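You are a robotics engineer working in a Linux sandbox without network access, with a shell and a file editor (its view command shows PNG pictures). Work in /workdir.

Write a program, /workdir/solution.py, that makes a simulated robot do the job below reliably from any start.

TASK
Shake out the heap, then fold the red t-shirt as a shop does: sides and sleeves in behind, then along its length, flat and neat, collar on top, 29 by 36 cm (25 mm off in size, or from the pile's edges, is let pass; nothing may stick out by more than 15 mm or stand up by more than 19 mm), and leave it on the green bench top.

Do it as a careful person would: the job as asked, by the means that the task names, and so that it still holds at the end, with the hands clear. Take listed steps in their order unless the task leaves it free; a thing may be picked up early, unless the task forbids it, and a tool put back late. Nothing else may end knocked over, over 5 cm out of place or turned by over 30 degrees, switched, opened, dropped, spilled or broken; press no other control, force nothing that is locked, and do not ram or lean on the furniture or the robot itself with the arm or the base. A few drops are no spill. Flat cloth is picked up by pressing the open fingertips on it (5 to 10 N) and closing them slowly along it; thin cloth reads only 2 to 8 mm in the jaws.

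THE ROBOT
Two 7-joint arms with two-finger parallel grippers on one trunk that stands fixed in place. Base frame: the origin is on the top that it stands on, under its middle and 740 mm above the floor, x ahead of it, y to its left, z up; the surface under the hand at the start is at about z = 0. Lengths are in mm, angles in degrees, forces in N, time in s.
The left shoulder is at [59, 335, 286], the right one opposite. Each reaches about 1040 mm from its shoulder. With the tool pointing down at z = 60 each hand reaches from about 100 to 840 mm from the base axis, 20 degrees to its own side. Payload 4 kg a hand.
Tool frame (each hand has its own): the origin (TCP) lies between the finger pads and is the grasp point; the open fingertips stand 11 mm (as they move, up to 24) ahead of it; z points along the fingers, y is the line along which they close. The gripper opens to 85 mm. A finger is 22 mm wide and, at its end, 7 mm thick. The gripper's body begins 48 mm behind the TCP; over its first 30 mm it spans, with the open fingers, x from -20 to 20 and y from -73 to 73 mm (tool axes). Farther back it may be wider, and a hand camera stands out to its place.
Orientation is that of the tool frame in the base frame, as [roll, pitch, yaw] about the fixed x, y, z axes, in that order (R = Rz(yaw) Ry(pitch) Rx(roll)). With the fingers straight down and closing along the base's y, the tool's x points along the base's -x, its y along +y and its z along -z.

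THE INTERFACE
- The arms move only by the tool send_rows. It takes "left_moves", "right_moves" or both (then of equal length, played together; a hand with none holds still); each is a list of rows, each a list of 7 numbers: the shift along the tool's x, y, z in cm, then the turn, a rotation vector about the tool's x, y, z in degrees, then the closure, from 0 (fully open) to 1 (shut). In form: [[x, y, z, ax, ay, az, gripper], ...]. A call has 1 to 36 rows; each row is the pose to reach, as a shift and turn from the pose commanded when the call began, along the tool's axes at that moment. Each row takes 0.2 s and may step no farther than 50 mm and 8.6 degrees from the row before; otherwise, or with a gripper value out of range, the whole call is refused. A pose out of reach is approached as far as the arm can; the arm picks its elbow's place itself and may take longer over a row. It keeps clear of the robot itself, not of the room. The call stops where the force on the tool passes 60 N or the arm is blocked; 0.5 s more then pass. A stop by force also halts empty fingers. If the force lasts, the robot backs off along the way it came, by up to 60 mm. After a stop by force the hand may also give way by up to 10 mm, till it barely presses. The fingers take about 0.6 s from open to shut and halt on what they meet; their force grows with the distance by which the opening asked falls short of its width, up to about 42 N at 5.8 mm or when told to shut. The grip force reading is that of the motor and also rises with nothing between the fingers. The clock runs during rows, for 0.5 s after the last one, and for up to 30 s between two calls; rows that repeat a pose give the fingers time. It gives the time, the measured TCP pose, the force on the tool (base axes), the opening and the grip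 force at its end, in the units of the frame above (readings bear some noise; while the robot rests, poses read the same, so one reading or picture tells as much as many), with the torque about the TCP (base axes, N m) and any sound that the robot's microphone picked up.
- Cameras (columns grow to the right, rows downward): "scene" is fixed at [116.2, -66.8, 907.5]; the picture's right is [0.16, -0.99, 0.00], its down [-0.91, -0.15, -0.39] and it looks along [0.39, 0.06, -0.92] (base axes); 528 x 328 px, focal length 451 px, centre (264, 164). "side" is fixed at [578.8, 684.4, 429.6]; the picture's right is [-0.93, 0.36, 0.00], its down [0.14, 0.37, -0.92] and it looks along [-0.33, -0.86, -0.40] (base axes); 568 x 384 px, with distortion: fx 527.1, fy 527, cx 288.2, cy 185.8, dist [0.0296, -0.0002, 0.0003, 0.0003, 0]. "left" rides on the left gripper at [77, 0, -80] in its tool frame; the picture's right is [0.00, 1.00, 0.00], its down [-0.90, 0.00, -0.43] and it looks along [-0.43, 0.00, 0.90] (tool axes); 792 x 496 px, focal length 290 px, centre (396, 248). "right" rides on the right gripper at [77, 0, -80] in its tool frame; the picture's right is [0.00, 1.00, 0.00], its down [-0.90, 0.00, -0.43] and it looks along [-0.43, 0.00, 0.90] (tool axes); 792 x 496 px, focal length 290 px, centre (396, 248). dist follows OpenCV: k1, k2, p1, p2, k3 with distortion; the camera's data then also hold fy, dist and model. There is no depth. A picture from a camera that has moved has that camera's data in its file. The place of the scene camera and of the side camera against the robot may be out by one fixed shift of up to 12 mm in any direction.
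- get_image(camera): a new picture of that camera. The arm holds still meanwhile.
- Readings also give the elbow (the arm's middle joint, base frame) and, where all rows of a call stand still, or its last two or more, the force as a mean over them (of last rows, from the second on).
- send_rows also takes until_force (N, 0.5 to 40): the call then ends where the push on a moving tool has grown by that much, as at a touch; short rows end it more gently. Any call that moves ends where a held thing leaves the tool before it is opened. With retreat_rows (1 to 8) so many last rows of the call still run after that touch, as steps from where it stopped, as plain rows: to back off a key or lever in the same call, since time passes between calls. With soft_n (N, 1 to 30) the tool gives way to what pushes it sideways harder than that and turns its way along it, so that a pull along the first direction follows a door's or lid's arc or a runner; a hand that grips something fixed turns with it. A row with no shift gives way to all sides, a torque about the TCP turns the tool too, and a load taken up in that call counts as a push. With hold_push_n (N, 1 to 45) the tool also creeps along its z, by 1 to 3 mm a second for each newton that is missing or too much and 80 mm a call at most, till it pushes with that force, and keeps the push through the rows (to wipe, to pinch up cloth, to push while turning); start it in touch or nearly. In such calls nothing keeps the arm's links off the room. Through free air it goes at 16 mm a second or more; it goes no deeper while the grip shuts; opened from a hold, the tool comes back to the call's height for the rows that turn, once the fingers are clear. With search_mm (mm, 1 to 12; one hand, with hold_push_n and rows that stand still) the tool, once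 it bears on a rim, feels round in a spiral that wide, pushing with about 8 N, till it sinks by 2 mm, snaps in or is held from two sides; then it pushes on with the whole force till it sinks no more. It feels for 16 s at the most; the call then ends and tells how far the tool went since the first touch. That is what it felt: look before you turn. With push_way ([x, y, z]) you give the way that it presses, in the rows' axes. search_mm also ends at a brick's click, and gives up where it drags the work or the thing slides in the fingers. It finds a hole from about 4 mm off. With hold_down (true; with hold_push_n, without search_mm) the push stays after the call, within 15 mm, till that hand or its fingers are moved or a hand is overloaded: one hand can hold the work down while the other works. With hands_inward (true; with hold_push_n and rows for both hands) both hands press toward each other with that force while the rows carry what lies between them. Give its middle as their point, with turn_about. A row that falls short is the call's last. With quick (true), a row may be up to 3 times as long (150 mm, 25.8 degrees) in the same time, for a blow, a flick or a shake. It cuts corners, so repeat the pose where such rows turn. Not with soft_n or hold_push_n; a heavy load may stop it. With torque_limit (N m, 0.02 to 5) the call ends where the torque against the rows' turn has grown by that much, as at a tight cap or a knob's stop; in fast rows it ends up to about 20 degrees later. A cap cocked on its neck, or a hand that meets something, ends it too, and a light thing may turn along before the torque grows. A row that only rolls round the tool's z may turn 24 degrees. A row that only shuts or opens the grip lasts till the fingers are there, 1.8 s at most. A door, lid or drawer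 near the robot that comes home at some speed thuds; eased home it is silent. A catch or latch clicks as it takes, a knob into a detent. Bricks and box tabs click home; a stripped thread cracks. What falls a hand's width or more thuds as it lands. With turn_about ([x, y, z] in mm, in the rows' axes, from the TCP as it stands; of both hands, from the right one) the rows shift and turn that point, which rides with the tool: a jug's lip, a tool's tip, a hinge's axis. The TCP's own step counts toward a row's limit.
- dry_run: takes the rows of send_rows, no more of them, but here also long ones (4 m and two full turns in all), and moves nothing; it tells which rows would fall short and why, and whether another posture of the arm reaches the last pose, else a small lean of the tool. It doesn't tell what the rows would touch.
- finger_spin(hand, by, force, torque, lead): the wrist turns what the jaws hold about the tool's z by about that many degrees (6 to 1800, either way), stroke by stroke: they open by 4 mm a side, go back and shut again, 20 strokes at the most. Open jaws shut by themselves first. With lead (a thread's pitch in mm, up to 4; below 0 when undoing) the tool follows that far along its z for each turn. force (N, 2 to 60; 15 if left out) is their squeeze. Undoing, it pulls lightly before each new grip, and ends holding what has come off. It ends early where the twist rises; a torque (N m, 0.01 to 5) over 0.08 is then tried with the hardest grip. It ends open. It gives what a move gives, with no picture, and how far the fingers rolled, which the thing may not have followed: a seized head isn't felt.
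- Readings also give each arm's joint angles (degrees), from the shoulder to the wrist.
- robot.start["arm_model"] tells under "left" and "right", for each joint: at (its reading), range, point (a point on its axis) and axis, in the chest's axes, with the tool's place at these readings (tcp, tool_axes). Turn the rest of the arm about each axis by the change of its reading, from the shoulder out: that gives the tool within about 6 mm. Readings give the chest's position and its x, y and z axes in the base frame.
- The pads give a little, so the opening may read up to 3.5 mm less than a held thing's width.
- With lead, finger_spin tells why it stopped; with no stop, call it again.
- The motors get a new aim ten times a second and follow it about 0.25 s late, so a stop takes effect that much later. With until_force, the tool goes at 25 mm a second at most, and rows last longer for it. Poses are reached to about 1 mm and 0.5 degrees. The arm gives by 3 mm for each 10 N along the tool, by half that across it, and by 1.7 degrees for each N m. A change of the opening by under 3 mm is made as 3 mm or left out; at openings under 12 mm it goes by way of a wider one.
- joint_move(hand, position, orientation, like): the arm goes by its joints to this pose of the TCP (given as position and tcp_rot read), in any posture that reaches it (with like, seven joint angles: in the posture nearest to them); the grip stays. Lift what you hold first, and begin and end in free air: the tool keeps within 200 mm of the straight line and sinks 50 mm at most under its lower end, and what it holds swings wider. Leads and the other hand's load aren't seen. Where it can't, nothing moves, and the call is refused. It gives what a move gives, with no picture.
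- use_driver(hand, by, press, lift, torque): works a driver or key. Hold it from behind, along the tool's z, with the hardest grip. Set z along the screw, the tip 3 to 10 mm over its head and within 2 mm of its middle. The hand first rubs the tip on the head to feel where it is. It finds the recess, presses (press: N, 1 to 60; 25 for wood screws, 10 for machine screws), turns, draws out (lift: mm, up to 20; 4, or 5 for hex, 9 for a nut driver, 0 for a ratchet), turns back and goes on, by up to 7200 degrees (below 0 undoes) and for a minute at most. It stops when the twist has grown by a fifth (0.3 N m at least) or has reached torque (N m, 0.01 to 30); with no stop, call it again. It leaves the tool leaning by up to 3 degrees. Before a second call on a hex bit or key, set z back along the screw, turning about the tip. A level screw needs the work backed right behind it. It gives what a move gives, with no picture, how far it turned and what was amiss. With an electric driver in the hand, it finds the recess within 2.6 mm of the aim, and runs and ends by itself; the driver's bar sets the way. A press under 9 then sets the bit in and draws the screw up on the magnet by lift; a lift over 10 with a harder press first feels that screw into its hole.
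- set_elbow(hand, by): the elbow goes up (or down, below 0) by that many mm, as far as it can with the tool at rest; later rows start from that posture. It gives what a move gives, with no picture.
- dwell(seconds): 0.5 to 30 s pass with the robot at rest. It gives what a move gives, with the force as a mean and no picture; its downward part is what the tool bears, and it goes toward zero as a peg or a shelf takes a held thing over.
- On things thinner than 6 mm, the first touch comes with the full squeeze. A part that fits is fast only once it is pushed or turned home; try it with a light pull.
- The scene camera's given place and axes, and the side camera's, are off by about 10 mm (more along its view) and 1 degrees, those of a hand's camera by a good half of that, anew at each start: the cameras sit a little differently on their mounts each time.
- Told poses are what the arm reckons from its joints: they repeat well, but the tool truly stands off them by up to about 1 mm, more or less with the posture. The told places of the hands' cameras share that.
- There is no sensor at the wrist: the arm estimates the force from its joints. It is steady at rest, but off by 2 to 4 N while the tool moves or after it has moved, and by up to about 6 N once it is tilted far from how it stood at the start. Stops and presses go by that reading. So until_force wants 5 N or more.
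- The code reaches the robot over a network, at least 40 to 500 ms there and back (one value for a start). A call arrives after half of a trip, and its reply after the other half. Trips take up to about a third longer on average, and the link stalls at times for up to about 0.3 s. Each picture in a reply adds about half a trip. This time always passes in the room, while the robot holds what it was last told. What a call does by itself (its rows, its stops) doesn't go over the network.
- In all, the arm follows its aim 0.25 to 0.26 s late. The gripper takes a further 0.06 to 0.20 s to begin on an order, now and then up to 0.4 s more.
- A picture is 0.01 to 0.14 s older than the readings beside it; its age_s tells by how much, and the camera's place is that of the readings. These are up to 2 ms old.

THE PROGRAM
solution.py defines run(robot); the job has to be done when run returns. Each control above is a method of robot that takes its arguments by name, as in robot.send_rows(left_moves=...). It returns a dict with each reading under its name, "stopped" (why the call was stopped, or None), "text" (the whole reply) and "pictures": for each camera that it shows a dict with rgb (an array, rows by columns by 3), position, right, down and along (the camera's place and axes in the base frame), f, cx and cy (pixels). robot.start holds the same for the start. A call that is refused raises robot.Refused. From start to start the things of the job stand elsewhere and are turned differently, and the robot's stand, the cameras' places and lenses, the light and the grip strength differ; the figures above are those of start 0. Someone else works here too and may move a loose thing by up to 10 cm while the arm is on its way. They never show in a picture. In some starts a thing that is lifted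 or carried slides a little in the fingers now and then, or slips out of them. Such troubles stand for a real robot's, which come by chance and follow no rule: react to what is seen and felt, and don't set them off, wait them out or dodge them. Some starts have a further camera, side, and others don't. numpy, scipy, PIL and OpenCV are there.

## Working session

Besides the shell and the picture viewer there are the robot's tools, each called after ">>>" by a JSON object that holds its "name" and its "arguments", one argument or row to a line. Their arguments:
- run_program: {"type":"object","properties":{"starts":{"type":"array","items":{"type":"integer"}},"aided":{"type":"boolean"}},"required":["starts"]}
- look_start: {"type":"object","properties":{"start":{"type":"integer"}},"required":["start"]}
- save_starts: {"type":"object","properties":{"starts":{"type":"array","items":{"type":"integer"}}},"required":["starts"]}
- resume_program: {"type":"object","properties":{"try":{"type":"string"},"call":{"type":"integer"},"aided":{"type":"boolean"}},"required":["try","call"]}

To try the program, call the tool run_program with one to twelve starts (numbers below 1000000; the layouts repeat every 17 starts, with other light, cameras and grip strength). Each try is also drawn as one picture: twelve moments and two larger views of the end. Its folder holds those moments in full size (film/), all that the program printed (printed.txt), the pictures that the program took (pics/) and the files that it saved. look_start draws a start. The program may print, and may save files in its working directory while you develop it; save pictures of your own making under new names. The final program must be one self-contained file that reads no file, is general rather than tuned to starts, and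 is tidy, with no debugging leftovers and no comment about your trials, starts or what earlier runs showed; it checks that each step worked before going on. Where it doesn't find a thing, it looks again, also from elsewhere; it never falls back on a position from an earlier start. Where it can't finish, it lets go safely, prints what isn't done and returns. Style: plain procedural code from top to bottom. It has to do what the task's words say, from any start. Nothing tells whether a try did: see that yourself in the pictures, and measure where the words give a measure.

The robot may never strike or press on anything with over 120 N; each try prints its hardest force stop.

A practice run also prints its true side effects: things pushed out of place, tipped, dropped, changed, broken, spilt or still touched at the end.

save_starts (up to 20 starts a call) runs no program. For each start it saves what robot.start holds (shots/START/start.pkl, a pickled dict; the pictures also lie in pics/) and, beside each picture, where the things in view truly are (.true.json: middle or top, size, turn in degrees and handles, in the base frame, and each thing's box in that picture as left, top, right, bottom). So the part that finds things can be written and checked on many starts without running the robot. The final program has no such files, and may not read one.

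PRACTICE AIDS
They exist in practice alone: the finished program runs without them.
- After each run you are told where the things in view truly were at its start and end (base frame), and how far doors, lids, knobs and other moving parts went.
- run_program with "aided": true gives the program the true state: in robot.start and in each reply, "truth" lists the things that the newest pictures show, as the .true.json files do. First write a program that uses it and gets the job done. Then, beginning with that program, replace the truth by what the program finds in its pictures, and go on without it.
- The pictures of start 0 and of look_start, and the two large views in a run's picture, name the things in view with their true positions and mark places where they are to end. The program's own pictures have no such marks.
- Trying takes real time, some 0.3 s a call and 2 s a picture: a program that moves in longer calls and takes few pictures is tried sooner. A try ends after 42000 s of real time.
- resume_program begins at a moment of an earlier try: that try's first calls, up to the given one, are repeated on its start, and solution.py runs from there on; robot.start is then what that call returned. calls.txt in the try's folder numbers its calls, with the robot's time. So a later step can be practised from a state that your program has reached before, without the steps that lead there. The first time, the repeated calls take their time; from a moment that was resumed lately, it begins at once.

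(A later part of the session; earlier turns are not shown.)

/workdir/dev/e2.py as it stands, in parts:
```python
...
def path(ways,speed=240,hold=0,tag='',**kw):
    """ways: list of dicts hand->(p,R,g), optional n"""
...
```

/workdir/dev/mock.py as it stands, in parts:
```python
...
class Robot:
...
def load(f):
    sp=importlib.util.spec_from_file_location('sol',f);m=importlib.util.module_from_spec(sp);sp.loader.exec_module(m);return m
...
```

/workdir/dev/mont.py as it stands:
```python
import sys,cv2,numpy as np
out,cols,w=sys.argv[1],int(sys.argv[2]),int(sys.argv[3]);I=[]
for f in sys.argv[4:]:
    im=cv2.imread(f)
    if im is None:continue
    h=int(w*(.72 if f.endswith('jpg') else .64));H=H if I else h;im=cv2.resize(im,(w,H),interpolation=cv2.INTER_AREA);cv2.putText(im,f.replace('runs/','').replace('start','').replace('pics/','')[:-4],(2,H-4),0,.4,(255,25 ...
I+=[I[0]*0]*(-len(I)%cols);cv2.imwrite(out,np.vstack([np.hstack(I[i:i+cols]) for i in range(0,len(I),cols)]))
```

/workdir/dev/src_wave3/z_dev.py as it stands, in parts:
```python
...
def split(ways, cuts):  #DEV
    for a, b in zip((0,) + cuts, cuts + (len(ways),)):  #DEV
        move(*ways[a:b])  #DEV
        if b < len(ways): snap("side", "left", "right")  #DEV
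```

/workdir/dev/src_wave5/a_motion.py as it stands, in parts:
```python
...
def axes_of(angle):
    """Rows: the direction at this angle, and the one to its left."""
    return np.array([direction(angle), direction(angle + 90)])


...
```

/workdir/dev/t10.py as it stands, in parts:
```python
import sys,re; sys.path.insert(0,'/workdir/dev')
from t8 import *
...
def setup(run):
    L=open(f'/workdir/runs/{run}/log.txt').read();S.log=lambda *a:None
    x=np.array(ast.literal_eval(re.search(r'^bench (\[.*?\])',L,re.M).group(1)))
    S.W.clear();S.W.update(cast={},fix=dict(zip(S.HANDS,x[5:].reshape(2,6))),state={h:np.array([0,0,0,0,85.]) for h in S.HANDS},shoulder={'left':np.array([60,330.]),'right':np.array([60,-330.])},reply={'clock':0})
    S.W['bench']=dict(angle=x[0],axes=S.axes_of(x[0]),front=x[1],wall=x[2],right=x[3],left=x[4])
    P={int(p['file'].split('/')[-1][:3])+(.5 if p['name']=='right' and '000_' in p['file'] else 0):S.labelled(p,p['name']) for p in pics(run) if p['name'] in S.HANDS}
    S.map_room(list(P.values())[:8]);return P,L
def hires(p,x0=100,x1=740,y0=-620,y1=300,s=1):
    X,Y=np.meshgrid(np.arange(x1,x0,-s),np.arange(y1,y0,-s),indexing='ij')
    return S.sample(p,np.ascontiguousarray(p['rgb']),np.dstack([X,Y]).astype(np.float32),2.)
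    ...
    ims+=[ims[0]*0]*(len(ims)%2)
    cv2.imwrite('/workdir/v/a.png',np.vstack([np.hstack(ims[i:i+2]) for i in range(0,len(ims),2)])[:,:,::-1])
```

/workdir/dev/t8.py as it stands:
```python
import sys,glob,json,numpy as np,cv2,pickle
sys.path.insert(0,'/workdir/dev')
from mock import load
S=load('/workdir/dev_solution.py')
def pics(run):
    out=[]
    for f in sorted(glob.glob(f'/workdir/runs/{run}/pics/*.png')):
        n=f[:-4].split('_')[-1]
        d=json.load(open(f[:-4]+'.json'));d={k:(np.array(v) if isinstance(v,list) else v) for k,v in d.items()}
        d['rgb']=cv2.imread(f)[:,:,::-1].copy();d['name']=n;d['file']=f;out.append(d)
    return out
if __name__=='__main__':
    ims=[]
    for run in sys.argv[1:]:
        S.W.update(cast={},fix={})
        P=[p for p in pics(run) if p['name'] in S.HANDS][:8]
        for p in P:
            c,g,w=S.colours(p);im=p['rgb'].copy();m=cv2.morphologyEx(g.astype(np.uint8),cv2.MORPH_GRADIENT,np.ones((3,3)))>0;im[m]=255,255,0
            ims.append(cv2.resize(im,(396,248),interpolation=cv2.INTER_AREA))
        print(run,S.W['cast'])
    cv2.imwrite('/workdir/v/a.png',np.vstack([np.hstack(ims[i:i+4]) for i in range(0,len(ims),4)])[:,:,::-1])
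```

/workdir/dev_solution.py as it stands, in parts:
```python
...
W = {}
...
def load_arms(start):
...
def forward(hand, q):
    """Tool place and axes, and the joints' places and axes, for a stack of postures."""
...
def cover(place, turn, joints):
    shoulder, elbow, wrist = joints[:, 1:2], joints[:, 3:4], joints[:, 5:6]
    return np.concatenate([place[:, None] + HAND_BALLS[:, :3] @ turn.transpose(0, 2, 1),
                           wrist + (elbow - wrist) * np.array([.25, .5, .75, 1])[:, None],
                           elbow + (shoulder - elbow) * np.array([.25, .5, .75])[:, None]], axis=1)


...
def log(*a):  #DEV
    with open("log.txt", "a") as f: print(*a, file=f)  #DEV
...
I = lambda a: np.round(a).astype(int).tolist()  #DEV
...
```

```bash
cd /workdir && for s in 122 114 133; do echo "## $s"; grep -B26 -m1 '^TROUBLE' runs/017_start$s/log.txt | grep -v '^    TS' | cut -c1-200; done
```

```text
## 122
    r [180, -222, 16, 57, 0, -3, -4] F [-1.2, 1.7, 0.1] w 4.3 q [60, 32, 17, 140, -10, 28, 22]
    T [[175, -230, 43], [398, 87, 6], [129, 483, 23], [505, 49, 1]] [436, 368, 4] 0.57 43.0
#hang_by_side:1266 rows 16 clock 176.4 dt 4.2 real 133 miss 1  
    l [240, 432, 590, -94, 0, 4, -2] F [-1.8, -2.0, -1.9] w 5.0 q [7, -28, 1, 75, 22, 106, 99]
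    r [212, -90, 590, 89, 0, -1, -3] F [-1.7, 2.4, -0.7] w 4.3 q [86, -17, 9, 68, 15, 102, 19]
    T [[207, -113, 605], [108, -73, 254], [171, 400, 101], [263, 387, 422]] [241, 495, 458] 0.16 626.0
#stretch:1025 rows 1 clock 177.3 dt 0.9 real 25 miss 2  
    l [241, 447, 590, -94, 0, 4, -2] F [-2.5, -2.0, -2.3] w 5.0 q [8, -28, 3, 75, 23, 106, 101]
    r [211, -105, 590, 89, 0, -1, -3] F [0.0, 1.4, 2.5] w 4.3 q [86, -19, 8, 69, 16, 103, 19]
    T [[205, -129, 605], [163, -106, 249], [184, 396, 101], [261, 376, 427]] [243, 505, 457] 0.14 627.0
stretch 553 -0.9
#stretch:1025 rows 1 clock 178.3 dt 1.0 real 22 miss 2  
    l [242, 462, 590, -94, 0, 4, -2] F [-2.0, -2.9, -1.6] w 5.0 q [8, -27, 4, 74, 25, 106, 103]
    r [210, -120, 590, 89, 0, -1, -3] F [-1.1, 2.1, 2.3] w 4.3 q [85, -21, 6, 71, 17, 103, 18]
    T [[204, -143, 605], [155, -108, 249], [194, 397, 102], [265, 366, 443]] [247, 514, 457] 0.13 627.0
stretch 583 0.6
#stretch:1025 rows 1 clock 179.2 dt 0.9 real 24 miss 3  
    l [243, 477, 590, -94, 0, 4, -2] F [-1.8, -3.8, 0.1] w 5.0 q [8, -26, 6, 74, 26, 105, 105]
    r [210, -135, 590, 89, 0, -1, -3] F [0.9, 5.7, -0.2] w 4.3 q [86, -22, 6, 71, 19, 104, 18]
    T [[203, -157, 605], [150, -110, 253], [191, 392, 107], [274, 361, 460]] [248, 522, 457] 0.13 626.0
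stretch 613 5.2
#stretch:1025 rows 1 clock 180.5 dt 1.3 real 32 miss 1  stopped in row 1 (left hand): the held thing left the tool; the commanded pose is now the measured one
    text ['stopped in row 1 (left hand): the held thing left the tool; the commanded pose is now the measured one']
    l [244, 491, 590, -94, 0, 4, -1] F [-2.4, -0.6, -1.0] w 0.0 q [9, -26, 9, 74, 27, 105, 107]
    r [208, -150, 589, 89, 0, -2, -3] F [-0.4, 1.0, -1.1] w 4.3 q [85, -24, 4, 72, 20, 106, 18]
    T [[201, -174, 605], [80, -230, 268], [196, -80, 1], [251, -244, 127]] [176, -46, 2] 0.1 625.0
TROUBLE stopped in row 1 (left hand): the held thing left the tool; the commanded pose is now the measured one
## 114
choose of 16 [(0, 2, 0)] 
#reach:970 rows 20 clock 181.2 dt 7.2 real 26 miss 1  
    l [613, 287, 110, 46, 42, 1, 0] F [0.2, -1.3, -1.6] w 42.4 q [8, 42, 7, 78, -4, 60, -47]
    r [195, -143, 110, 46, 42, 1, 1] F [1.7, 0.4, 1.1] w 42.0 q [47, 8, -6, 138, 0, 34, -6]
    T [[192, -173, 14], [452, 128, 2], [220, 583, 16], [678, 82, 1]] [544, 439, 2] 0.64 27.0
unmoved left 6 0 7136
unmoved right 0 0 2344
#pinch:1004 rows 12 clock 191.1 dt 9.9 real 248 miss 1  
    text []
    l [613, 287, 16, 46, 0, 1, 0] F [0.4, -1.8, -3.0] w 5.2 q [8, 49, 6, 83, -6, 47, -46]
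    r [195, -143, 16, 46, 0, 1, 1] F [1.3, 1.4, 0.0] w 3.2 q [51, 29, -2, 139, 1, 18, -8]
    T [[190, -168, 13], [452, 127, 2], [240, 583, 13], [677, 100, 1]] [565, 429, 3] 0.63 33.0
#hang_by_side:1266 rows 18 clock 195.4 dt 4.3 real 122 miss 1  
    l [611, 481, 590, 96, 0, 0, -1] F [3.2, -1.8, -2.7] w 5.2 q [-5, 17, 21, 39, -11, 91, -76]
    r [674, -106, 590, 96, 0, 0, -1] F [0.5, 1.9, 1.0] w 3.2 q [16, 22, -10, 37, 6, 78, 74]
    T [[691, -127, 589], [683, -62, 160], [581, 451, 85], [663, 411, 415]] [590, 543, 457] 0.14 603.0
#stretch:1025 rows 1 clock 196.4 dt 1.0 real 26 miss 1  
    l [609, 496, 590, 96, 0, 0, -1] F [-0.2, -3.2, -1.2] w 5.2 q [-6, 17, 22, 39, -11, 90, -75]
    r [676, -121, 590, 96, 0, 0, -1] F [1.2, 1.7, 0.5] w 3.2 q [15, 22, -10, 37, 7, 79, 75]
    T [[692, -142, 589], [667, -55, 163], [592, 451, 85], [650, 394, 425]] [597, 553, 455] 0.09 603.0
stretch 620 0.8
#stretch:1025 rows 1 clock 197.6 dt 1.2 real 32 miss 1  stopped in row 1 (left hand): the held thing left the tool; the commanded pose is now the measured one
    text ['stopped in row 1 (left hand): the held thing left the tool; the commanded pose is now the measured one']
    l [608, 511, 590, 96, 0, 0, -1] F [1.2, -0.8, -0.9] w 0.0 q [-8, 18, 22, 39, -12, 90, -73]
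    r [677, -136, 589, 96, 0, 0, -1] F [0.2, 0.5, -0.3] w 3.2 q [14, 22, -9, 38, 7, 79, 76]
    T [[694, -158, 588], [631, -375, 272], [642, -21, 1], [719, -300, 102]] [623, -5, 18] 0.12 601.0
TROUBLE stopped in row 1 (left hand): the held thing left the tool; the commanded pose is now the measured one
## 133
    r [289, -101, 590, 0, 0, -1, -1] F [0.6, 3.6, -2.2] w 2.9 q [-1, -11, -29, 61, -11, 103, -34]
    T [[260, -38, 157], [289, -102, 602], [339, 420, 438], [311, 469, 77]] [328, 571, 443] 0.13 610.0
stretch 630 5.2
#stretch:1025 rows 1 clock 191.4 dt 1.1 real 25 miss 4  
    l [321, 544, 590, 87, 0, 1, -1] F [-0.2, -6.9, -1.2] w 3.2 q [34, -16, 39, 63, 25, 105, -68]
    r [289, -116, 590, 0, 0, -1, -1] F [0.2, 7.5, -1.9] w 2.9 q [-1, -13, -26, 63, -13, 103, -31]
    T [[263, -35, 169], [288, -115, 602], [343, 419, 447], [312, 461, 80]] [335, 572, 442] 0.13 609.0
stretch 660 12.1
#lay_down:1043 rows 1 clock 192.5 dt 1.1 real 25 miss 2  
    l [319, 498, 590, 87, 0, 1, -1] F [-0.1, -0.3, 0.3] w 3.2 q [33, -18, 29, 66, 26, 106, -77]
    r [289, -109, 590, 0, 0, -1, -1] F [-0.1, -0.7, -1.5] w 2.9 q [-1, -12, -27, 62, -12, 103, -33]
    T [[258, -64, 149], [289, -111, 602], [340, 404, 427], [304, 452, 75]] [326, 544, 443] 0.13 610.0
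#shake:1013 rows 6 clock 195.3 dt 2.8 real 68 miss 2 {'quick': True} 
    l [319, 498, 590, 87, 0, 1, -1] F [-1.1, -1.3, -1.7] w 3.2 q [32, -18, 29, 66, 26, 105, -77]
    r [289, -109, 590, 0, 0, -1, -1] F [-0.5, -0.6, -3.9] w 2.9 q [-2, -12, -28, 62, -12, 103, -33]
    T [[267, -70, 146], [289, -111, 602], [337, 407, 424], [303, 451, 74]] [323, 544, 443] 0.13 610.0
#lay_down:1046 rows 28 clock 202.9 dt 7.6 real 194 miss 3 {'quick': True} 
    l [144, 515, 110, 88, 38, 0, 0] F [-1.5, 0.9, -0.7] w 38.0 q [-15, 9, 58, 141, -12, 38, -5]
    r [114, -109, 110, 0, 38, -1, -1] F [0.5, -0.1, -1.8] w 37.6 q [42, 11, -40, 137, 14, 36, -94]
    T [[466, -78, 2], [122, -117, 21], [302, 382, 9], [605, 419, 1]] [290, 536, 2] 0.77 30.0
choose of 4 [(2, 0, 0)] 
#travel:900 rows 13 clock 207.2 dt 4.3 real 11 miss 132  stopped in row 11 (right hand): the arm was blocked; the commanded pose is now the measured one
    text ['the right upper arm leant on something, up to 58 N', 'hardest press of base, trunk or arm so far: 57 N', 'stops so far: 1', 'stopped in row 11 (right hand): the arm was blocked; the command
    l [413, 441, 365, 87, 80, 0, 0] F [-0.5, 0.4, 0.7] w 79.6 q [12, 8, 34, 86, -4, 87, -65]
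    r [305, -28, 369, 64, 79, 0, -2] F [-0.8, 0.2, -1.9] w 79.2 q [4, 20, -70, 81, 21, 91, -7]
    T [[466, -78, 2], [122, -117, 21], [302, 382, 9], [605, 419, 1]] [290, 536, 2] 0.77 30.0
TROUBLE stopped in row 11 (right hand): the arm was blocked; the commanded pose is now the measured one
```

```bash
cd /workdir && tail -32 runs/017_start109/calls.txt | cut -c1-150; for R in runs/017_start* runs/016_start*; do grep -E '^stretch|^TROUBLE.*left the' $R/log.txt | awk '{ if ($1=="TROUBLE") printf "OUT "; else { if ($2<p || $2>p+31) printf "\n  "; printf "%s:%s ",$2,$3; p=$2} }'; done
```

```text
104 324.1 s send_rows
105 326.9 s send_rows
106 329.7 s send_rows
107 331.5 s set_elbow
108 331.8 s get_image
109 332.2 s get_image
110 332.7 s get_image
111 333.1 s get_image
112 339.0 s send_rows
113 339.3 s get_image
114 339.7 s get_image
115 348.5 s send_rows
116 353.0 s send_rows
117 355.6 s send_rows
118 355.8 s get_image
119 356.2 s get_image
120 358.6 s send_rows
121 358.8 s get_image
122 360.9 s send_rows
123 361.2 s get_image
124 363.8 s send_rows
125 364.1 s get_image
126 366.3 s send_rows
127 366.6 s get_image
128 368.7 s send_rows
129 368.9 s get_image
130 372.9 s send_rows
131 374.3 s set_elbow
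132 374.6 s get_image
133 375.0 s get_image
134 375.5 s get_image
135 375.9 s get_image

  584:1.2 614:1.1 644:1.1 674:5.4 704:8.1 
  482:0.2 512:0.6 542:0.9 572:0.7 602:1.9 632:7.3 
  609:1.6 639:1.3 669:3.6 699:3.0 729:1.7 759:3.1 789:6.2 
  620:0.8 OUT 
  606:-2.7 636:1.3 666:-1.0 696:0.1 726:3.1 756:3.7 786:10.3 
  607:2.4 637:3.3 667:10.8 
  604:1.0 634:2.2 664:1.6 694:1.3 724:4.4 754:6.1 
  626:-1.4 656:0.4 686:2.0 716:1.2 746:3.4 776:10.1 
  553:-0.9 583:0.6 613:5.2 OUT 613:1.2 643:0.7 673:0.7 703:5.0 733:4.4 763:4.9 793:9.9 
  680:-1.1 710:0.6 740:1.1 770:4.7 800:9.2 
  596:3.0 626:1.2 656:0.3 686:1.7 716:3.5 746:5.9 776:8.9 
  598:1.4 628:6.1 
  591:0.0 621:-0.4 651:0.0 681:1.2 711:0.9 741:1.0 771:7.3 
  600:-0.5 630:5.2 660:12.1 
  544:0.8 574:2.4 604:3.5 634:9.0 
  569:0.7 599:1.2 629:4.9 659:14.1 
  661:-0.6 691:1.3 721:1.1 751:2.7 781:5.8 811:11.1 
  568:1.9 598:1.9 628:4.5 658:11.6 
  572:-0.6 602:-1.1 632:-0.6 662:2.5 692:2.2 722:6.0 752:10.1 
  626:-0.3 656:5.4 686:14.7 
  625:-0.9 655:0.7 685:0.9 715:3.4 745:8.5 
  624:1.4 654:6.2 
  644:0.8 674:2.5 704:4.8 734:7.4 
  645:-0.4 675:0.1 705:0.8 735:1.8 765:3.0 795:2.2 825:3.6 855:7.7 
  584:0.3 614:0.8 644:-1.0 674:0.1 704:1.7 734:4.1 764:10.0 
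  618:1.0 648:1.7 678:2.7 708:1.8 738:1.8 768:3.6 798:5.5 828:8.4 
  646:0.4 676:1.3 706:1.0 736:4.6 766:6.9 
  677:-0.2 707:-2.4 737:-1.6 767:-0.9 797:1.5 827:3.5 857:8.9 
  610:1.4 640:2.3 670:10.4 
```

```bash
cd /workdir && cat > dev/t20.py <<'E'
# hover pictures with the jaws' landing places: run:idx
import sys,re; sys.path.insert(0,'/workdir/dev')
from t10 import *
ims=[]
for a in sys.argv[1:]:
    run,*ks=a.split(':');P,L=setup(run)
    T=L[L.rindex('\nstrip'):];T=T[T.index('#reach'):]
    for k in ks:
        p=P[int(k)];st=np.array(ast.literal_eval(re.search(r'    '+p['name'][0]+r' (\[.*?\])',T).group(1)),float)
        c=st[:2];size=200;s=size/400
        im=np.ascontiguousarray(np.uint8(np.clip(hires(p,c[0]-size/2,c[0]+size/2,c[1]-size/2,c[1]+size/2,s)*1.4,0,255)))[:400,:400].copy()
        u,v=S.axes_of(st[3])
        for g in (1,-1):
            q=np.array([c+u*a+v*g*b for a,b in((-11,21),(11,21),(11,28),(-11,28))])
            cv2.polylines(im,[np.int32(np.c_[(c[1]+size/2-q[:,1])/s,(c[0]+size/2-q[:,0])/s])],True,(255,255,255))
        cv2.putText(im,f'{run} {k} {p["name"]}',(5,392),0,.45,(255,255,0));ims.append(im)
ims+=[ims[0]*0]*(-len(ims)%4)
cv2.imwrite('/workdir/v/a.png',np.vstack([np.hstack(ims[i:i+4]) for i in range(0,len(ims),4)])[:,:,::-1])
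E
ls runs/016_start34/pics runs/016_start40/pics | grep png | grep -E 'left|right' | tail -n +1 | awk '{a[NR]=$0} END{for(i=1;i<=NR;i++) printf "%s ",a[i]}' | tr ' ' '\n' | sed 's/.png//' | tr '\n' ' ' | cut -c1-1200
```

```text
000_left 000_right 004_left 005_right 008_left 009_right 011_left 012_right 017_left 025_right 027_right 038_left 040_left 059_left 060_right 065_right 072_left 074_left 089_left 090_right 094_left 095_right 105_left 106_right 110_left 111_right 121_left 122_right 126_left 127_right 134_left 135_right 139_right 140_left 147_left 148_right 151_left 152_right 170_left 171_right 000_left 000_right 004_left 005_right 008_left 009_right 011_left 012_right 016_left 024_right 026_right 044_left 045_right 049_left 050_right 065_left 066_right 070_left 071_right 081_left 082_right 086_left 087_right 095_left 096_right 100_right 101_left 105_left 106_right 109_left 110_right 113_left 114_right 117_left 118_right 121_left 122_right 140_left 141_right 
```

```bash
cd /workdir && OMP_NUM_THREADS=1 python3 dev/t20.py 017_start114:169:170 017_start133:107:108 017_start109:138:139 017_start132:145:146 017_start120:148:149 016_start34:151:152
```

```text
(no output)
```

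View /workdir/v/a.png

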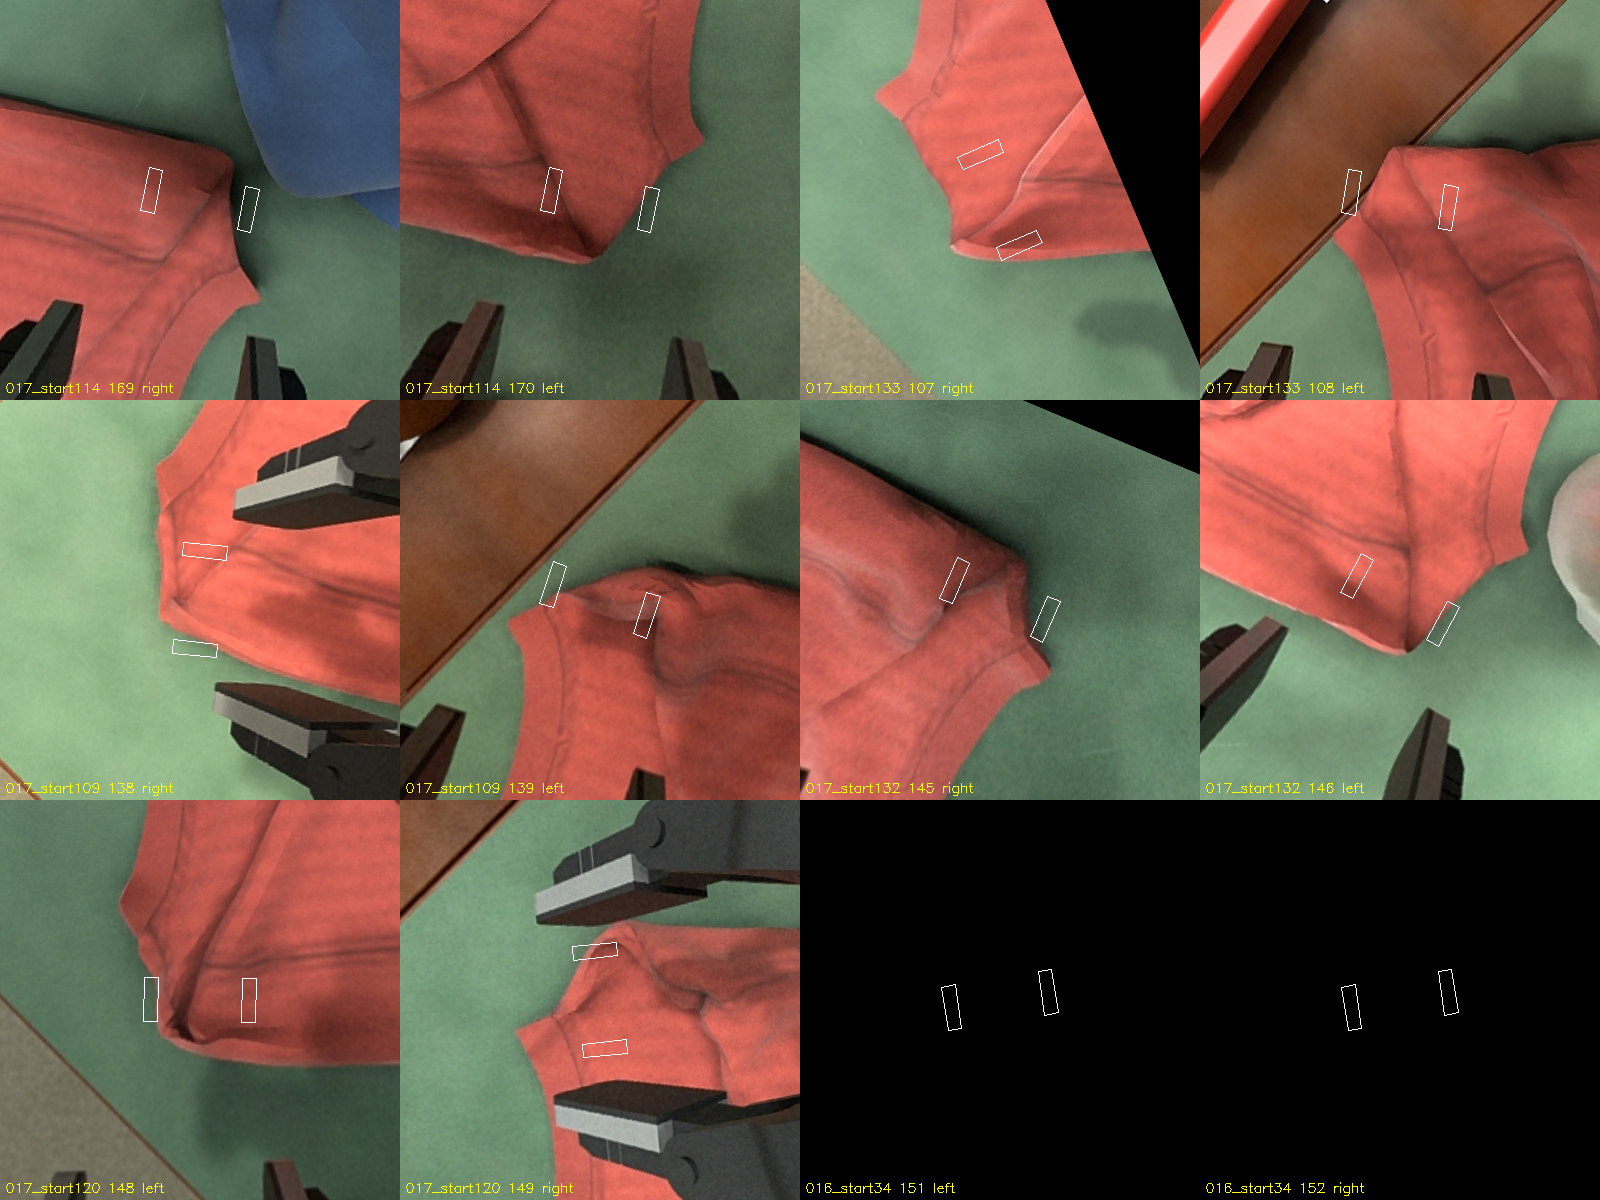

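```bash
cd /workdir && cat src/b_vision.py | sed -n 150,245p; grep -A14 -m1 '^TROUBLE' runs/017_start133/log.txt | cut -c1-160; grep '^bench' runs/017_start133/log.txt | cut -c1-100; grep -c . runs/017_start133/log.txt; grep -h 'leant\|hardest' runs/01[67]_start*/log.txt | cut -c1-150
```

```text
    if np.diff(edges(angle)[0]) @ [1, 0, -1] > 0:
        angle -= 90 * np.sign(angle)
    guess = np.r_[angle, edges(angle)[0], np.zeros(12)]
    spread = np.r_[5, [40] * 4, [4, 4, 9, 0.5, 0.5, 0.5] * 2]
    side = np.abs(wrap(outward[:, None] - angle - [180, 0, -90, 90])).argmin(1)
    weight *= (np.abs((outward - angle + 45) % 90 - 45) < 12) & (edges(angle)[1][side] > 250)

    def gaps(x):
        points = np.vstack([to_bench(p, r, x[5:].reshape(2, 6)[HANDS.index(p["name"])])[0]
                            for p, r in zip(pictures, rims)]) @ axes_of(x[0]).T
        return points[np.arange(len(side)), side // 2] - x[1 + side]

    x = guess
    for gate in (25, 12, 6):
        trust = weight * (np.abs(gaps(x)) * weight < gate) / 4
        x = least_squares(lambda x: np.r_[gaps(x) * trust, (x - guess) / spread], x,
                          loss="soft_l1", f_scale=0.5, x_scale=spread, max_nfev=12).x
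    log("bench", x.round(2).tolist(), I(edges(angle)[1]), np.bincount(side[trust > 0]), np.abs(gaps(x)[trust > 0]).mean().round(2))  #DEV
    W["fix"] = dict(zip(HANDS, x[5:].reshape(2, 6)))
    W["bench"] = dict(angle=x[0], axes=axes_of(x[0]), front=x[1], wall=x[2], right=x[3], left=x[4])
    for hand in HANDS:
        sync(hand)


def map_room(pictures):
    """Mark the bench top, and for each cell how far it is from anything on which cloth can't lie."""
    bench = W["bench"]
    back, left = np.moveaxis(GRID @ bench["axes"].T, -1, 0)
    strip = (back > bench["front"]) & (back < bench["wall"]) & (left > bench["right"])
    W["top"], W["area"] = strip & (left < bench["left"]), strip & (left < bench["left"] + 85)
    cloth, bare = evidence(pictures)
    seen = np.max([sample(p, p["free"].astype(np.float32), GRID, 2.0) for p in pictures], axis=0) > 0.5
    free = (((cloth + bare).max(0) > 0.5) | W["top"] & ~seen) & strip & (left < bench["left"] + 60)
    free = cv2.morphologyEx(free.astype(np.uint8), cv2.MORPH_CLOSE, disc(12))
    _, labels, stats, _ = cv2.connectedComponentsWithStats(1 - free)
    free[(stats[:, cv2.CC_STAT_AREA] * CELL ** 2 < 5000)[labels]] = 1
    for foot in (*W["shoulder"].values(), (0, 0)):
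        free[np.linalg.norm(GRID - np.float32(foot), axis=-1) < 50] = 0
    W["room"] = CELL * (cv2.distanceTransform(free, cv2.DIST_L2, 5) - cv2.distanceTransform(1 - free, cv2.DIST_L2, 5))


def reposture(hand, state):
    """Take a hand to this state by the arm's joints, into a posture with the elbow up."""
    (place,), turn = tool_poses(hand, state[None, :7])
    out = azimuth(hand, state)
    like = [-SIDE[hand] * out, 18, 0, 58, 0, 98, SIDE[hand] * wrap(out - state[3])]
    with contextlib.suppress(W["robot"].Refused):
        W["reply"] = W["robot"].joint_move(hand=hand, position=place.tolist(), like=np.array(like).tolist(),
                                           orientation=turn.as_euler("xyz", degrees=True)[0].tolist())
    log("joint_move", hand, I(state), I(W["reply"][hand + "_joint angles"]), W["reply"]["clock"])  #DEV
    sync(hand)


def raise_elbows(drift=25):
    """Bring an elbow that has drifted sideways back up."""
    for hand in HANDS:
        angles = W["reply"][hand + "_joint angles"]
        if drift < abs(angles[2]) < 110 and angles[1] > 11:
            W["reply"] = W["robot"].set_elbow(hand=hand, by=100)
            log("elbow", hand, I(angles), I(W["reply"][hand + "_joint angles"]), W["reply"]["clock"])  #DEV
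            sync(hand)
        angles = W["reply"][hand + "_joint angles"]
        if abs(angles[2]) > (85 if angles[1] > 0 else 45) and W["state"][hand][4] > 0:
            reposture(hand, W["state"][hand])


def survey():
    """Look round from two spots well inside the green top; gives the pictures."""
    pictures = [labelled(W["reply"]["pictures"][hand], hand) for hand in HANDS]
    green = np.vstack([to_bench(p, green_rim(p)[2])[0] for p in pictures] + list(W["shoulder"].values()))
    hull = cv2.convexHull(green[np.linalg.norm(green, axis=1) < 1300].astype(np.float32))
    spots, merits = {}, {}
    for hand in HANDS:
        reach, angle = np.array(list(itertools.product(range(310, 471, 20), range(-70, 71, 5)))).T
        spots[hand] = W["shoulder"][hand] + (reach * direction(angle)).T
        inside = [cv2.pointPolygonTest(hull, tuple(p), True) for p in spots[hand]]
        merits[hand] = (2 * np.minimum(inside, 165) + 0.2 * reach - 0.3 * np.abs(angle)
                        - 0.03 * np.linalg.norm(spots[hand] - place_of(hand)[:2], axis=1))
    apart = (spots["left"][:, None] - spots["right"]) @ unit(place_of("left") - place_of("right"))[:2]
    merit = merits["left"][:, None] + merits["right"] + np.minimum(apart, 320)
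    spots = {hand: spots[hand][k] for hand, k in zip(HANDS, np.unravel_index(merit.argmax(), merit.shape))}
    log("perch", spots)  #DEV
    ahead = np.mean([azimuth(hand, spots[hand]) for hand in HANDS])
    move({hand: pose(at(spots[hand], 250), opening=85, lean=(0, 0)) for hand in HANDS},
         {hand: pose(yaw=ahead) for hand in HANDS})
    raise_elbows()
    for turn, height in ((80, 380), (-80, 380), (0, 380)):
        move({hand: pose(at(spots[hand], height), ahead + turn) for hand in HANDS})
        pictures += [shoot(hand) for hand in HANDS]
    fit_bench(pictures)
    map_room(pictures)
    return pictures[-6:]
TROUBLE stopped in row 11 (right hand): the arm was blocked; the commanded pose is now the measured one
#let_go:1063 rows 4 clock 208.8 dt 1.6 real 5 miss 1  
    l [413, 441, 369, 87, 50, 0, 0] F [-1.3, -0.1, -1.4] w 49.7 q [12, 8, 34, 84, -4, 89, -65]
    r [305, -28, 373, 64, 50, 0, -2] F [-0.5, 0.3, -1.6] w 50.4 q [4, 20, -70, 79, 20, 92, -7]
    T [[466, -78, 2], [122, -117, 21], [302, 382, 9], [605, 419, 1]] [290, 536, 2] 0.77 30.0
#let_go:1065 rows 1 clock 209.9 dt 1.1 real 4 miss 1  
    l [413, 441, 389, 87, 50, 0, 0] F [-0.5, 1.0, -0.6] w 49.7 q [12, 8, 34, 81, -4, 93, -65]
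    r [305, -28, 393, 64, 50, 0, -2] F [-0.6, 1.8, -2.7] w 50.4 q [5, 20, -69, 75, 20, 96, -6]
    T [[466, -78, 2], [122, -117, 21], [302, 382, 9], [605, 419, 1]] [290, 536, 2] 0.77 30.0
choose of 1 [(0, 0, 0)] 
#travel:900 rows 22 clock 215.2 dt 5.3 real 14 miss 1  
    l [358, 631, 360, 79, 85, 0, 0] F [1.2, 2.1, 1.0] w 85.2 q [-16, 17, 41, 78, -11, 89, -22]
    r [320, -130, 360, -90, 85, 0, 0] F [-1.3, -0.1, -1.7] w 83.2 q [2, 3, -39, 92, 4, 85, -132]
    T [[466, -78, 2], [122, -117, 21], [302, 382, 9], [605, 419, 1]] [290, 536, 2] 0.77 30.0
choose of 4 [(3, 0, 0)] 
bench [-44.81, -344.51, 443.34, -599.87, 642.95, -3.42, -7.5, 10.23, -0.4, 0.51, -0.19, 5.63, 1.4, -
382
    text ['the right upper arm leant on something, up to 27 N', 'stops so far: 1', 'stopped in row 6 (right hand): the arm was blocked (upper arm on s
    text ['the right upper arm leant on something, up to 58 N', 'hardest press of base, trunk or arm so far: 57 N', 'stops so far: 1', 'stopped in row
    text ['hardest press of base, trunk or arm so far: 57 N', 'stops so far: 1']
    text ['hardest press of base, trunk or arm so far: 57 N', 'stops so far: 1']
    text ['hardest press of base, trunk or arm so far: 57 N', 'stops so far: 1']
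```

```bash
cd /workdir && grep -B12 -A8 '^joint_move' runs/017_start132/log.txt | grep -vE '^    T' | cut -c1-170 | head -50; cat dev/sv.py
```

```text
risk 5 strain 3.2 right joint 4 3 row 24 at [44, -204, 19, 57, 0, 4, -4]; right room 14 row 25 at [25, -195, 8, 58, 0, 5, -7]
#lay_down:1046 rows 31 clock 300.9 dt 8.0 real 233 miss 2 {'quick': True} 
    l [255, 348, 110, -115, 38, 0, -1] F [0.7, 1.2, -1.1] w 38.5 q [-35, 8, -32, 140, 6, 38, 114]
    r [16, -191, 110, 58, 38, 5, -7] F [1.0, 0.8, -1.2] w 38.5 q [127, 7, 8, 141, 7, 46, -67]
choose of 4 [(0, 3, 0)] right joint 4 4 row 1 at [84, -206, 167, 59, 46, 2, -6]
#travel:900 rows 12 clock 305.4 dt 4.5 real 11 miss 2  
    l [484, 150, 450, -114, 85, 0, 0] F [-0.9, 0.7, -0.7] w 84.7 q [-1, 22, -44, 56, 17, 101, 79]
    r [442, -290, 451, 65, 85, -6, 0] F [0.3, -0.2, 0.3] w 85.1 q [135, -26, 86, 70, 35, 110, 29]
elbow left [-1, 22, -44, 56, 17, 101, 79] [7, 19, -26, 56, 10, 100, 84] 307.0
joint_move right [442, -290, 451, 65, 85, -6, 0] [7, 8, -5, 69, 7, 100, 55] 314.5
===== {'folds': 0, 'hangs': 3, 'stuck': 0} 314.5
fit [(1476, np.float64(0.99), [-22, 132, -309]), (757, np.float64(0.67), [184, 233, 349]), (451, np.float64(0.51), [42, 444, -134])]
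edge [2, 9] bow 53 share 0.99 M 485
neck 0.039
front 0.029
side 1 1.0 0.98 turn -1
side -1 0.0 0.0 turn -141
--
risk 6 strain 2.1 right joint 4 3 row 25 at [25, -195, 8, 51, 0, 5, -5]; right room 12 row 24 at [43, -203, 19, 51, 0, 4, -5]
#lay_down:1046 rows 31 clock 358.6 dt 8.6 real 284 miss 2 {'quick': True} 
    l [257, 353, 110, -117, 38, 0, -2] F [0.4, 0.4, -1.4] w 37.7 q [-35, 8, -30, 140, 5, 37, 118]
    r [16, -191, 110, 51, 38, 5, -5] F [1.5, 0.2, 0.4] w 38.5 q [98, 7, -21, 141, 9, 45, -76]
choose of 4 [(0, 2, 0)] right joint 4 4 row 1 at [82, -205, 171, 54, 46, 3, -4]
#travel:900 rows 12 clock 363.7 dt 5.1 real 13 miss 1  
    l [484, 150, 450, -114, 85, 0, 0] F [0.4, 0.6, -1.2] w 85.1 q [-1, 22, -42, 56, 16, 101, 80]
    r [442, -292, 450, 68, 85, -2, -1] F [1.2, -0.3, -0.4] w 85.1 q [129, -18, 100, 71, 20, 102, 45]
elbow left [-1, 22, -42, 56, 16, 101, 80] [8, 19, -25, 56, 9, 100, 85] 365.4
joint_move right [442, -292, 450, 68, 85, -2, -1] [1, 8, -8, 69, 3, 99, 60] 372.1
===== {'folds': 0, 'hangs': 4, 'stuck': 0} 372.1
fit [(1454, np.float64(1.0), [-25, 109, -305]), (769, np.float64(0.69), [184, 225, 346]), (426, np.float64(0.47), [44, 436, -147])]
edge [4, 3] bow 4 share 1.0 M 487
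neck -0.01
front -0.04
choose of 16 [(8, 6, 0)] 
#reach:970 rows 8 clock 378.0 dt 14.3 real 51 miss 2  
import sys,os;sys.path.insert(0,'/workdir/dev')
import mock,numpy as np,multiprocessing as mp
def job(n):
    m=mock.load('/workdir/dev_solution.py');os.chdir('/tmp');out=[];m.log=lambda *a:out.append(' '.join(map(str,a))[:170]) if a[0] in('bench','frame','risk','lane') else None
    r=mock.Robot(n,1);m.fold_shirt=lambda p:None
    try:m.run(r)
    except Exception as e:out.append(repr(e))
    return f'## {n} wall {r.wall:.0f} end {r.end:.0f}\n'+'\n'.join(out+r.ev)
with mp.Pool(2) as p:print(*p.map(job,map(int,sys.argv[1:])),sep='\n')
```

```bash
cd /workdir && grep -h -A2 'leant on something, up to 27' runs/016_start*/log.txt | cut -c1-330; grep -l 'up to 27' runs/016_start*/log.txt; cat > dev/x10.py <<'E'
import sys,re,ast,pickle;sys.path.insert(0,'/workdir/dev')
import mock,numpy as np
m=mock.load('/workdir/dev_solution.py');m.log=lambda *a:None
r=mock.Robot(0,1);m.W.update(robot=r,reply=r.start);m.load_arms(r.start)
for run in sys.argv[1:]:
    L=open(run+'/log.txt').read();x=ast.literal_eval(re.search(r'^bench (\[.*?\])',L,re.M).group(1));ax=m.axes_of(x[0])
    out=[]
    for mm in re.finditer(r'^    ([lr]) (\[.*?\]) F .* q (\[.*?\])',L,re.M):
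        h={'l':'left','r':'right'}[mm[1]];q=np.array([ast.literal_eval(mm[3])],float);p,t,j,a=m.forward(h,q);b=m.cover(p,t,j)[0]
        g=x[2]-b[:,:2]@ax[0]-m.ARM_RADII;g2=b[:,:2]@ax[1]-x[3]-m.ARM_RADII;g=np.minimum(g,g2)[-7:];out.append((round(g.min()),int(g.argmin()),h,mm[3],m.I(j[0,3]),round(float(a[0,3,:2]@ax[0]),2)))
    print(run,round(x[2]));[print('  ',o) for o in sorted(out)[:5]]
E
OMP_NUM_THREADS=1 python3 dev/x10.py runs/017_start133 runs/016_start116 runs/017_start120 runs/017_start122 runs/016_start106
```

```text
    text ['the right upper arm leant on something, up to 27 N', 'stops so far: 1', 'stopped in row 6 (right hand): the arm was blocked (upper arm on something outside); the commanded pose is now the measured one']
    l [486, 304, 194, 53, 0, 0, -1] F [-0.5, 0.3, 4.0] w 3.6 q [20, 21, 23, 99, -9, 61, -47]
    r [170, -97, 190, 80, 0, 1, -1] F [-0.6, 0.0, -0.4] w 4.8 q [-15, 18, -94, 125, 22, 56, -10]
runs/016_start116/log.txt
runs/017_start133 443
   (12, 3, 'right', '[4, 20, -70, 79, 20, 92, -7]', [199, -330, 684], -0.84)
   (12, 3, 'right', '[4, 20, -70, 81, 21, 91, -7]', [199, -330, 684], -0.84)
   (14, 3, 'right', '[5, 20, -69, 75, 20, 96, -6]', [199, -327, 683], -0.84)
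   (28, 3, 'right', '[22, 28, -30, 131, 1, 38, -147]', [243, -263, 659], -0.97)
   (31, 3, 'right', '[30, 42, -24, 111, 31, 43, -158]', [305, -195, 600], -0.96)
runs/016_start116 443
   (-4, 3, 'right', '[-15, 18, -94, 125, 22, 56, -10]', [177, -374, 688], -0.79)
   (14, 3, 'right', '[25, 38, -58, 88, 37, 78, -37]', [294, -230, 621], -0.73)
   (19, 3, 'right', '[29, 46, -51, 98, 45, 63, -45]', [325, -192, 582], -0.76)
   (19, 3, 'right', '[29, 46, -51, 98, 46, 63, -45]', [325, -192, 582], -0.76)
   (21, 3, 'right', '[23, 31, -71, 57, 33, 108, 0]', [259, -256, 650], -0.61)
runs/017_start120 441
   (29, 3, 'right', '[33, 56, -21, 72, 21, 55, 43]', [355, -146, 523], -0.95)
   (31, 3, 'right', '[32, 49, -23, 68, 19, 67, 45]', [331, -168, 564], -0.95)
   (48, 0, 'right', '[40, 35, 10, 118, -27, 27, 88]', [249, -179, 630], -0.97)
   (55, 0, 'right', '[47, 28, 21, 124, -33, 31, 95]', [200, -188, 657], -0.94)
   (70, 0, 'right', '[51, 32, 22, 115, -27, 34, 86]', [206, -159, 642], -0.96)
runs/017_start122 540
   (97, 0, 'left', '[9, 41, 45, 120, -48, 38, 8]', [337, 293, 601], -0.42)
   (113, 0, 'left', '[39, 39, 16, 116, 19, 23, 86]', [270, 167, 612], 0.44)
   (116, 0, 'left', '[42, 38, 14, 112, -14, 32, -70]', [257, 160, 617], 0.51)
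   (124, 0, 'left', '[24, 24, 63, 108, -24, 62, -11]', [225, 266, 668], -0.56)
   (124, 0, 'left', '[62, 46, 31, 98, -20, 42, -74]', [209, 64, 576], 0.59)
runs/016_start106 491
   (86, 0, 'right', '[40, 32, 17, 129, -4, 26, 55]', [236, -190, 642], -0.93)
   (86, 0, 'right', '[44, 19, 22, 124, 1, 44, 53]', [164, -238, 683], -0.92)
   (94, 3, 'right', '[25, 24, -25, 63, 10, 95, 50]', [215, -264, 672], -0.98)
   (96, 0, 'right', '[46, 35, 22, 123, -21, 28, 72]', [233, -159, 629], -0.93)
   (96, 0, 'right', '[52, 23, 30, 118, -12, 45, 65]', [168, -202, 672], -0.92)
```

```bash
cd /workdir && ls runs/017_start122/s*.jpg | wc -l; python3 dev/mont.py v/b.png 5 390 runs/017_start122/s*.jpg
```

```text
19
```

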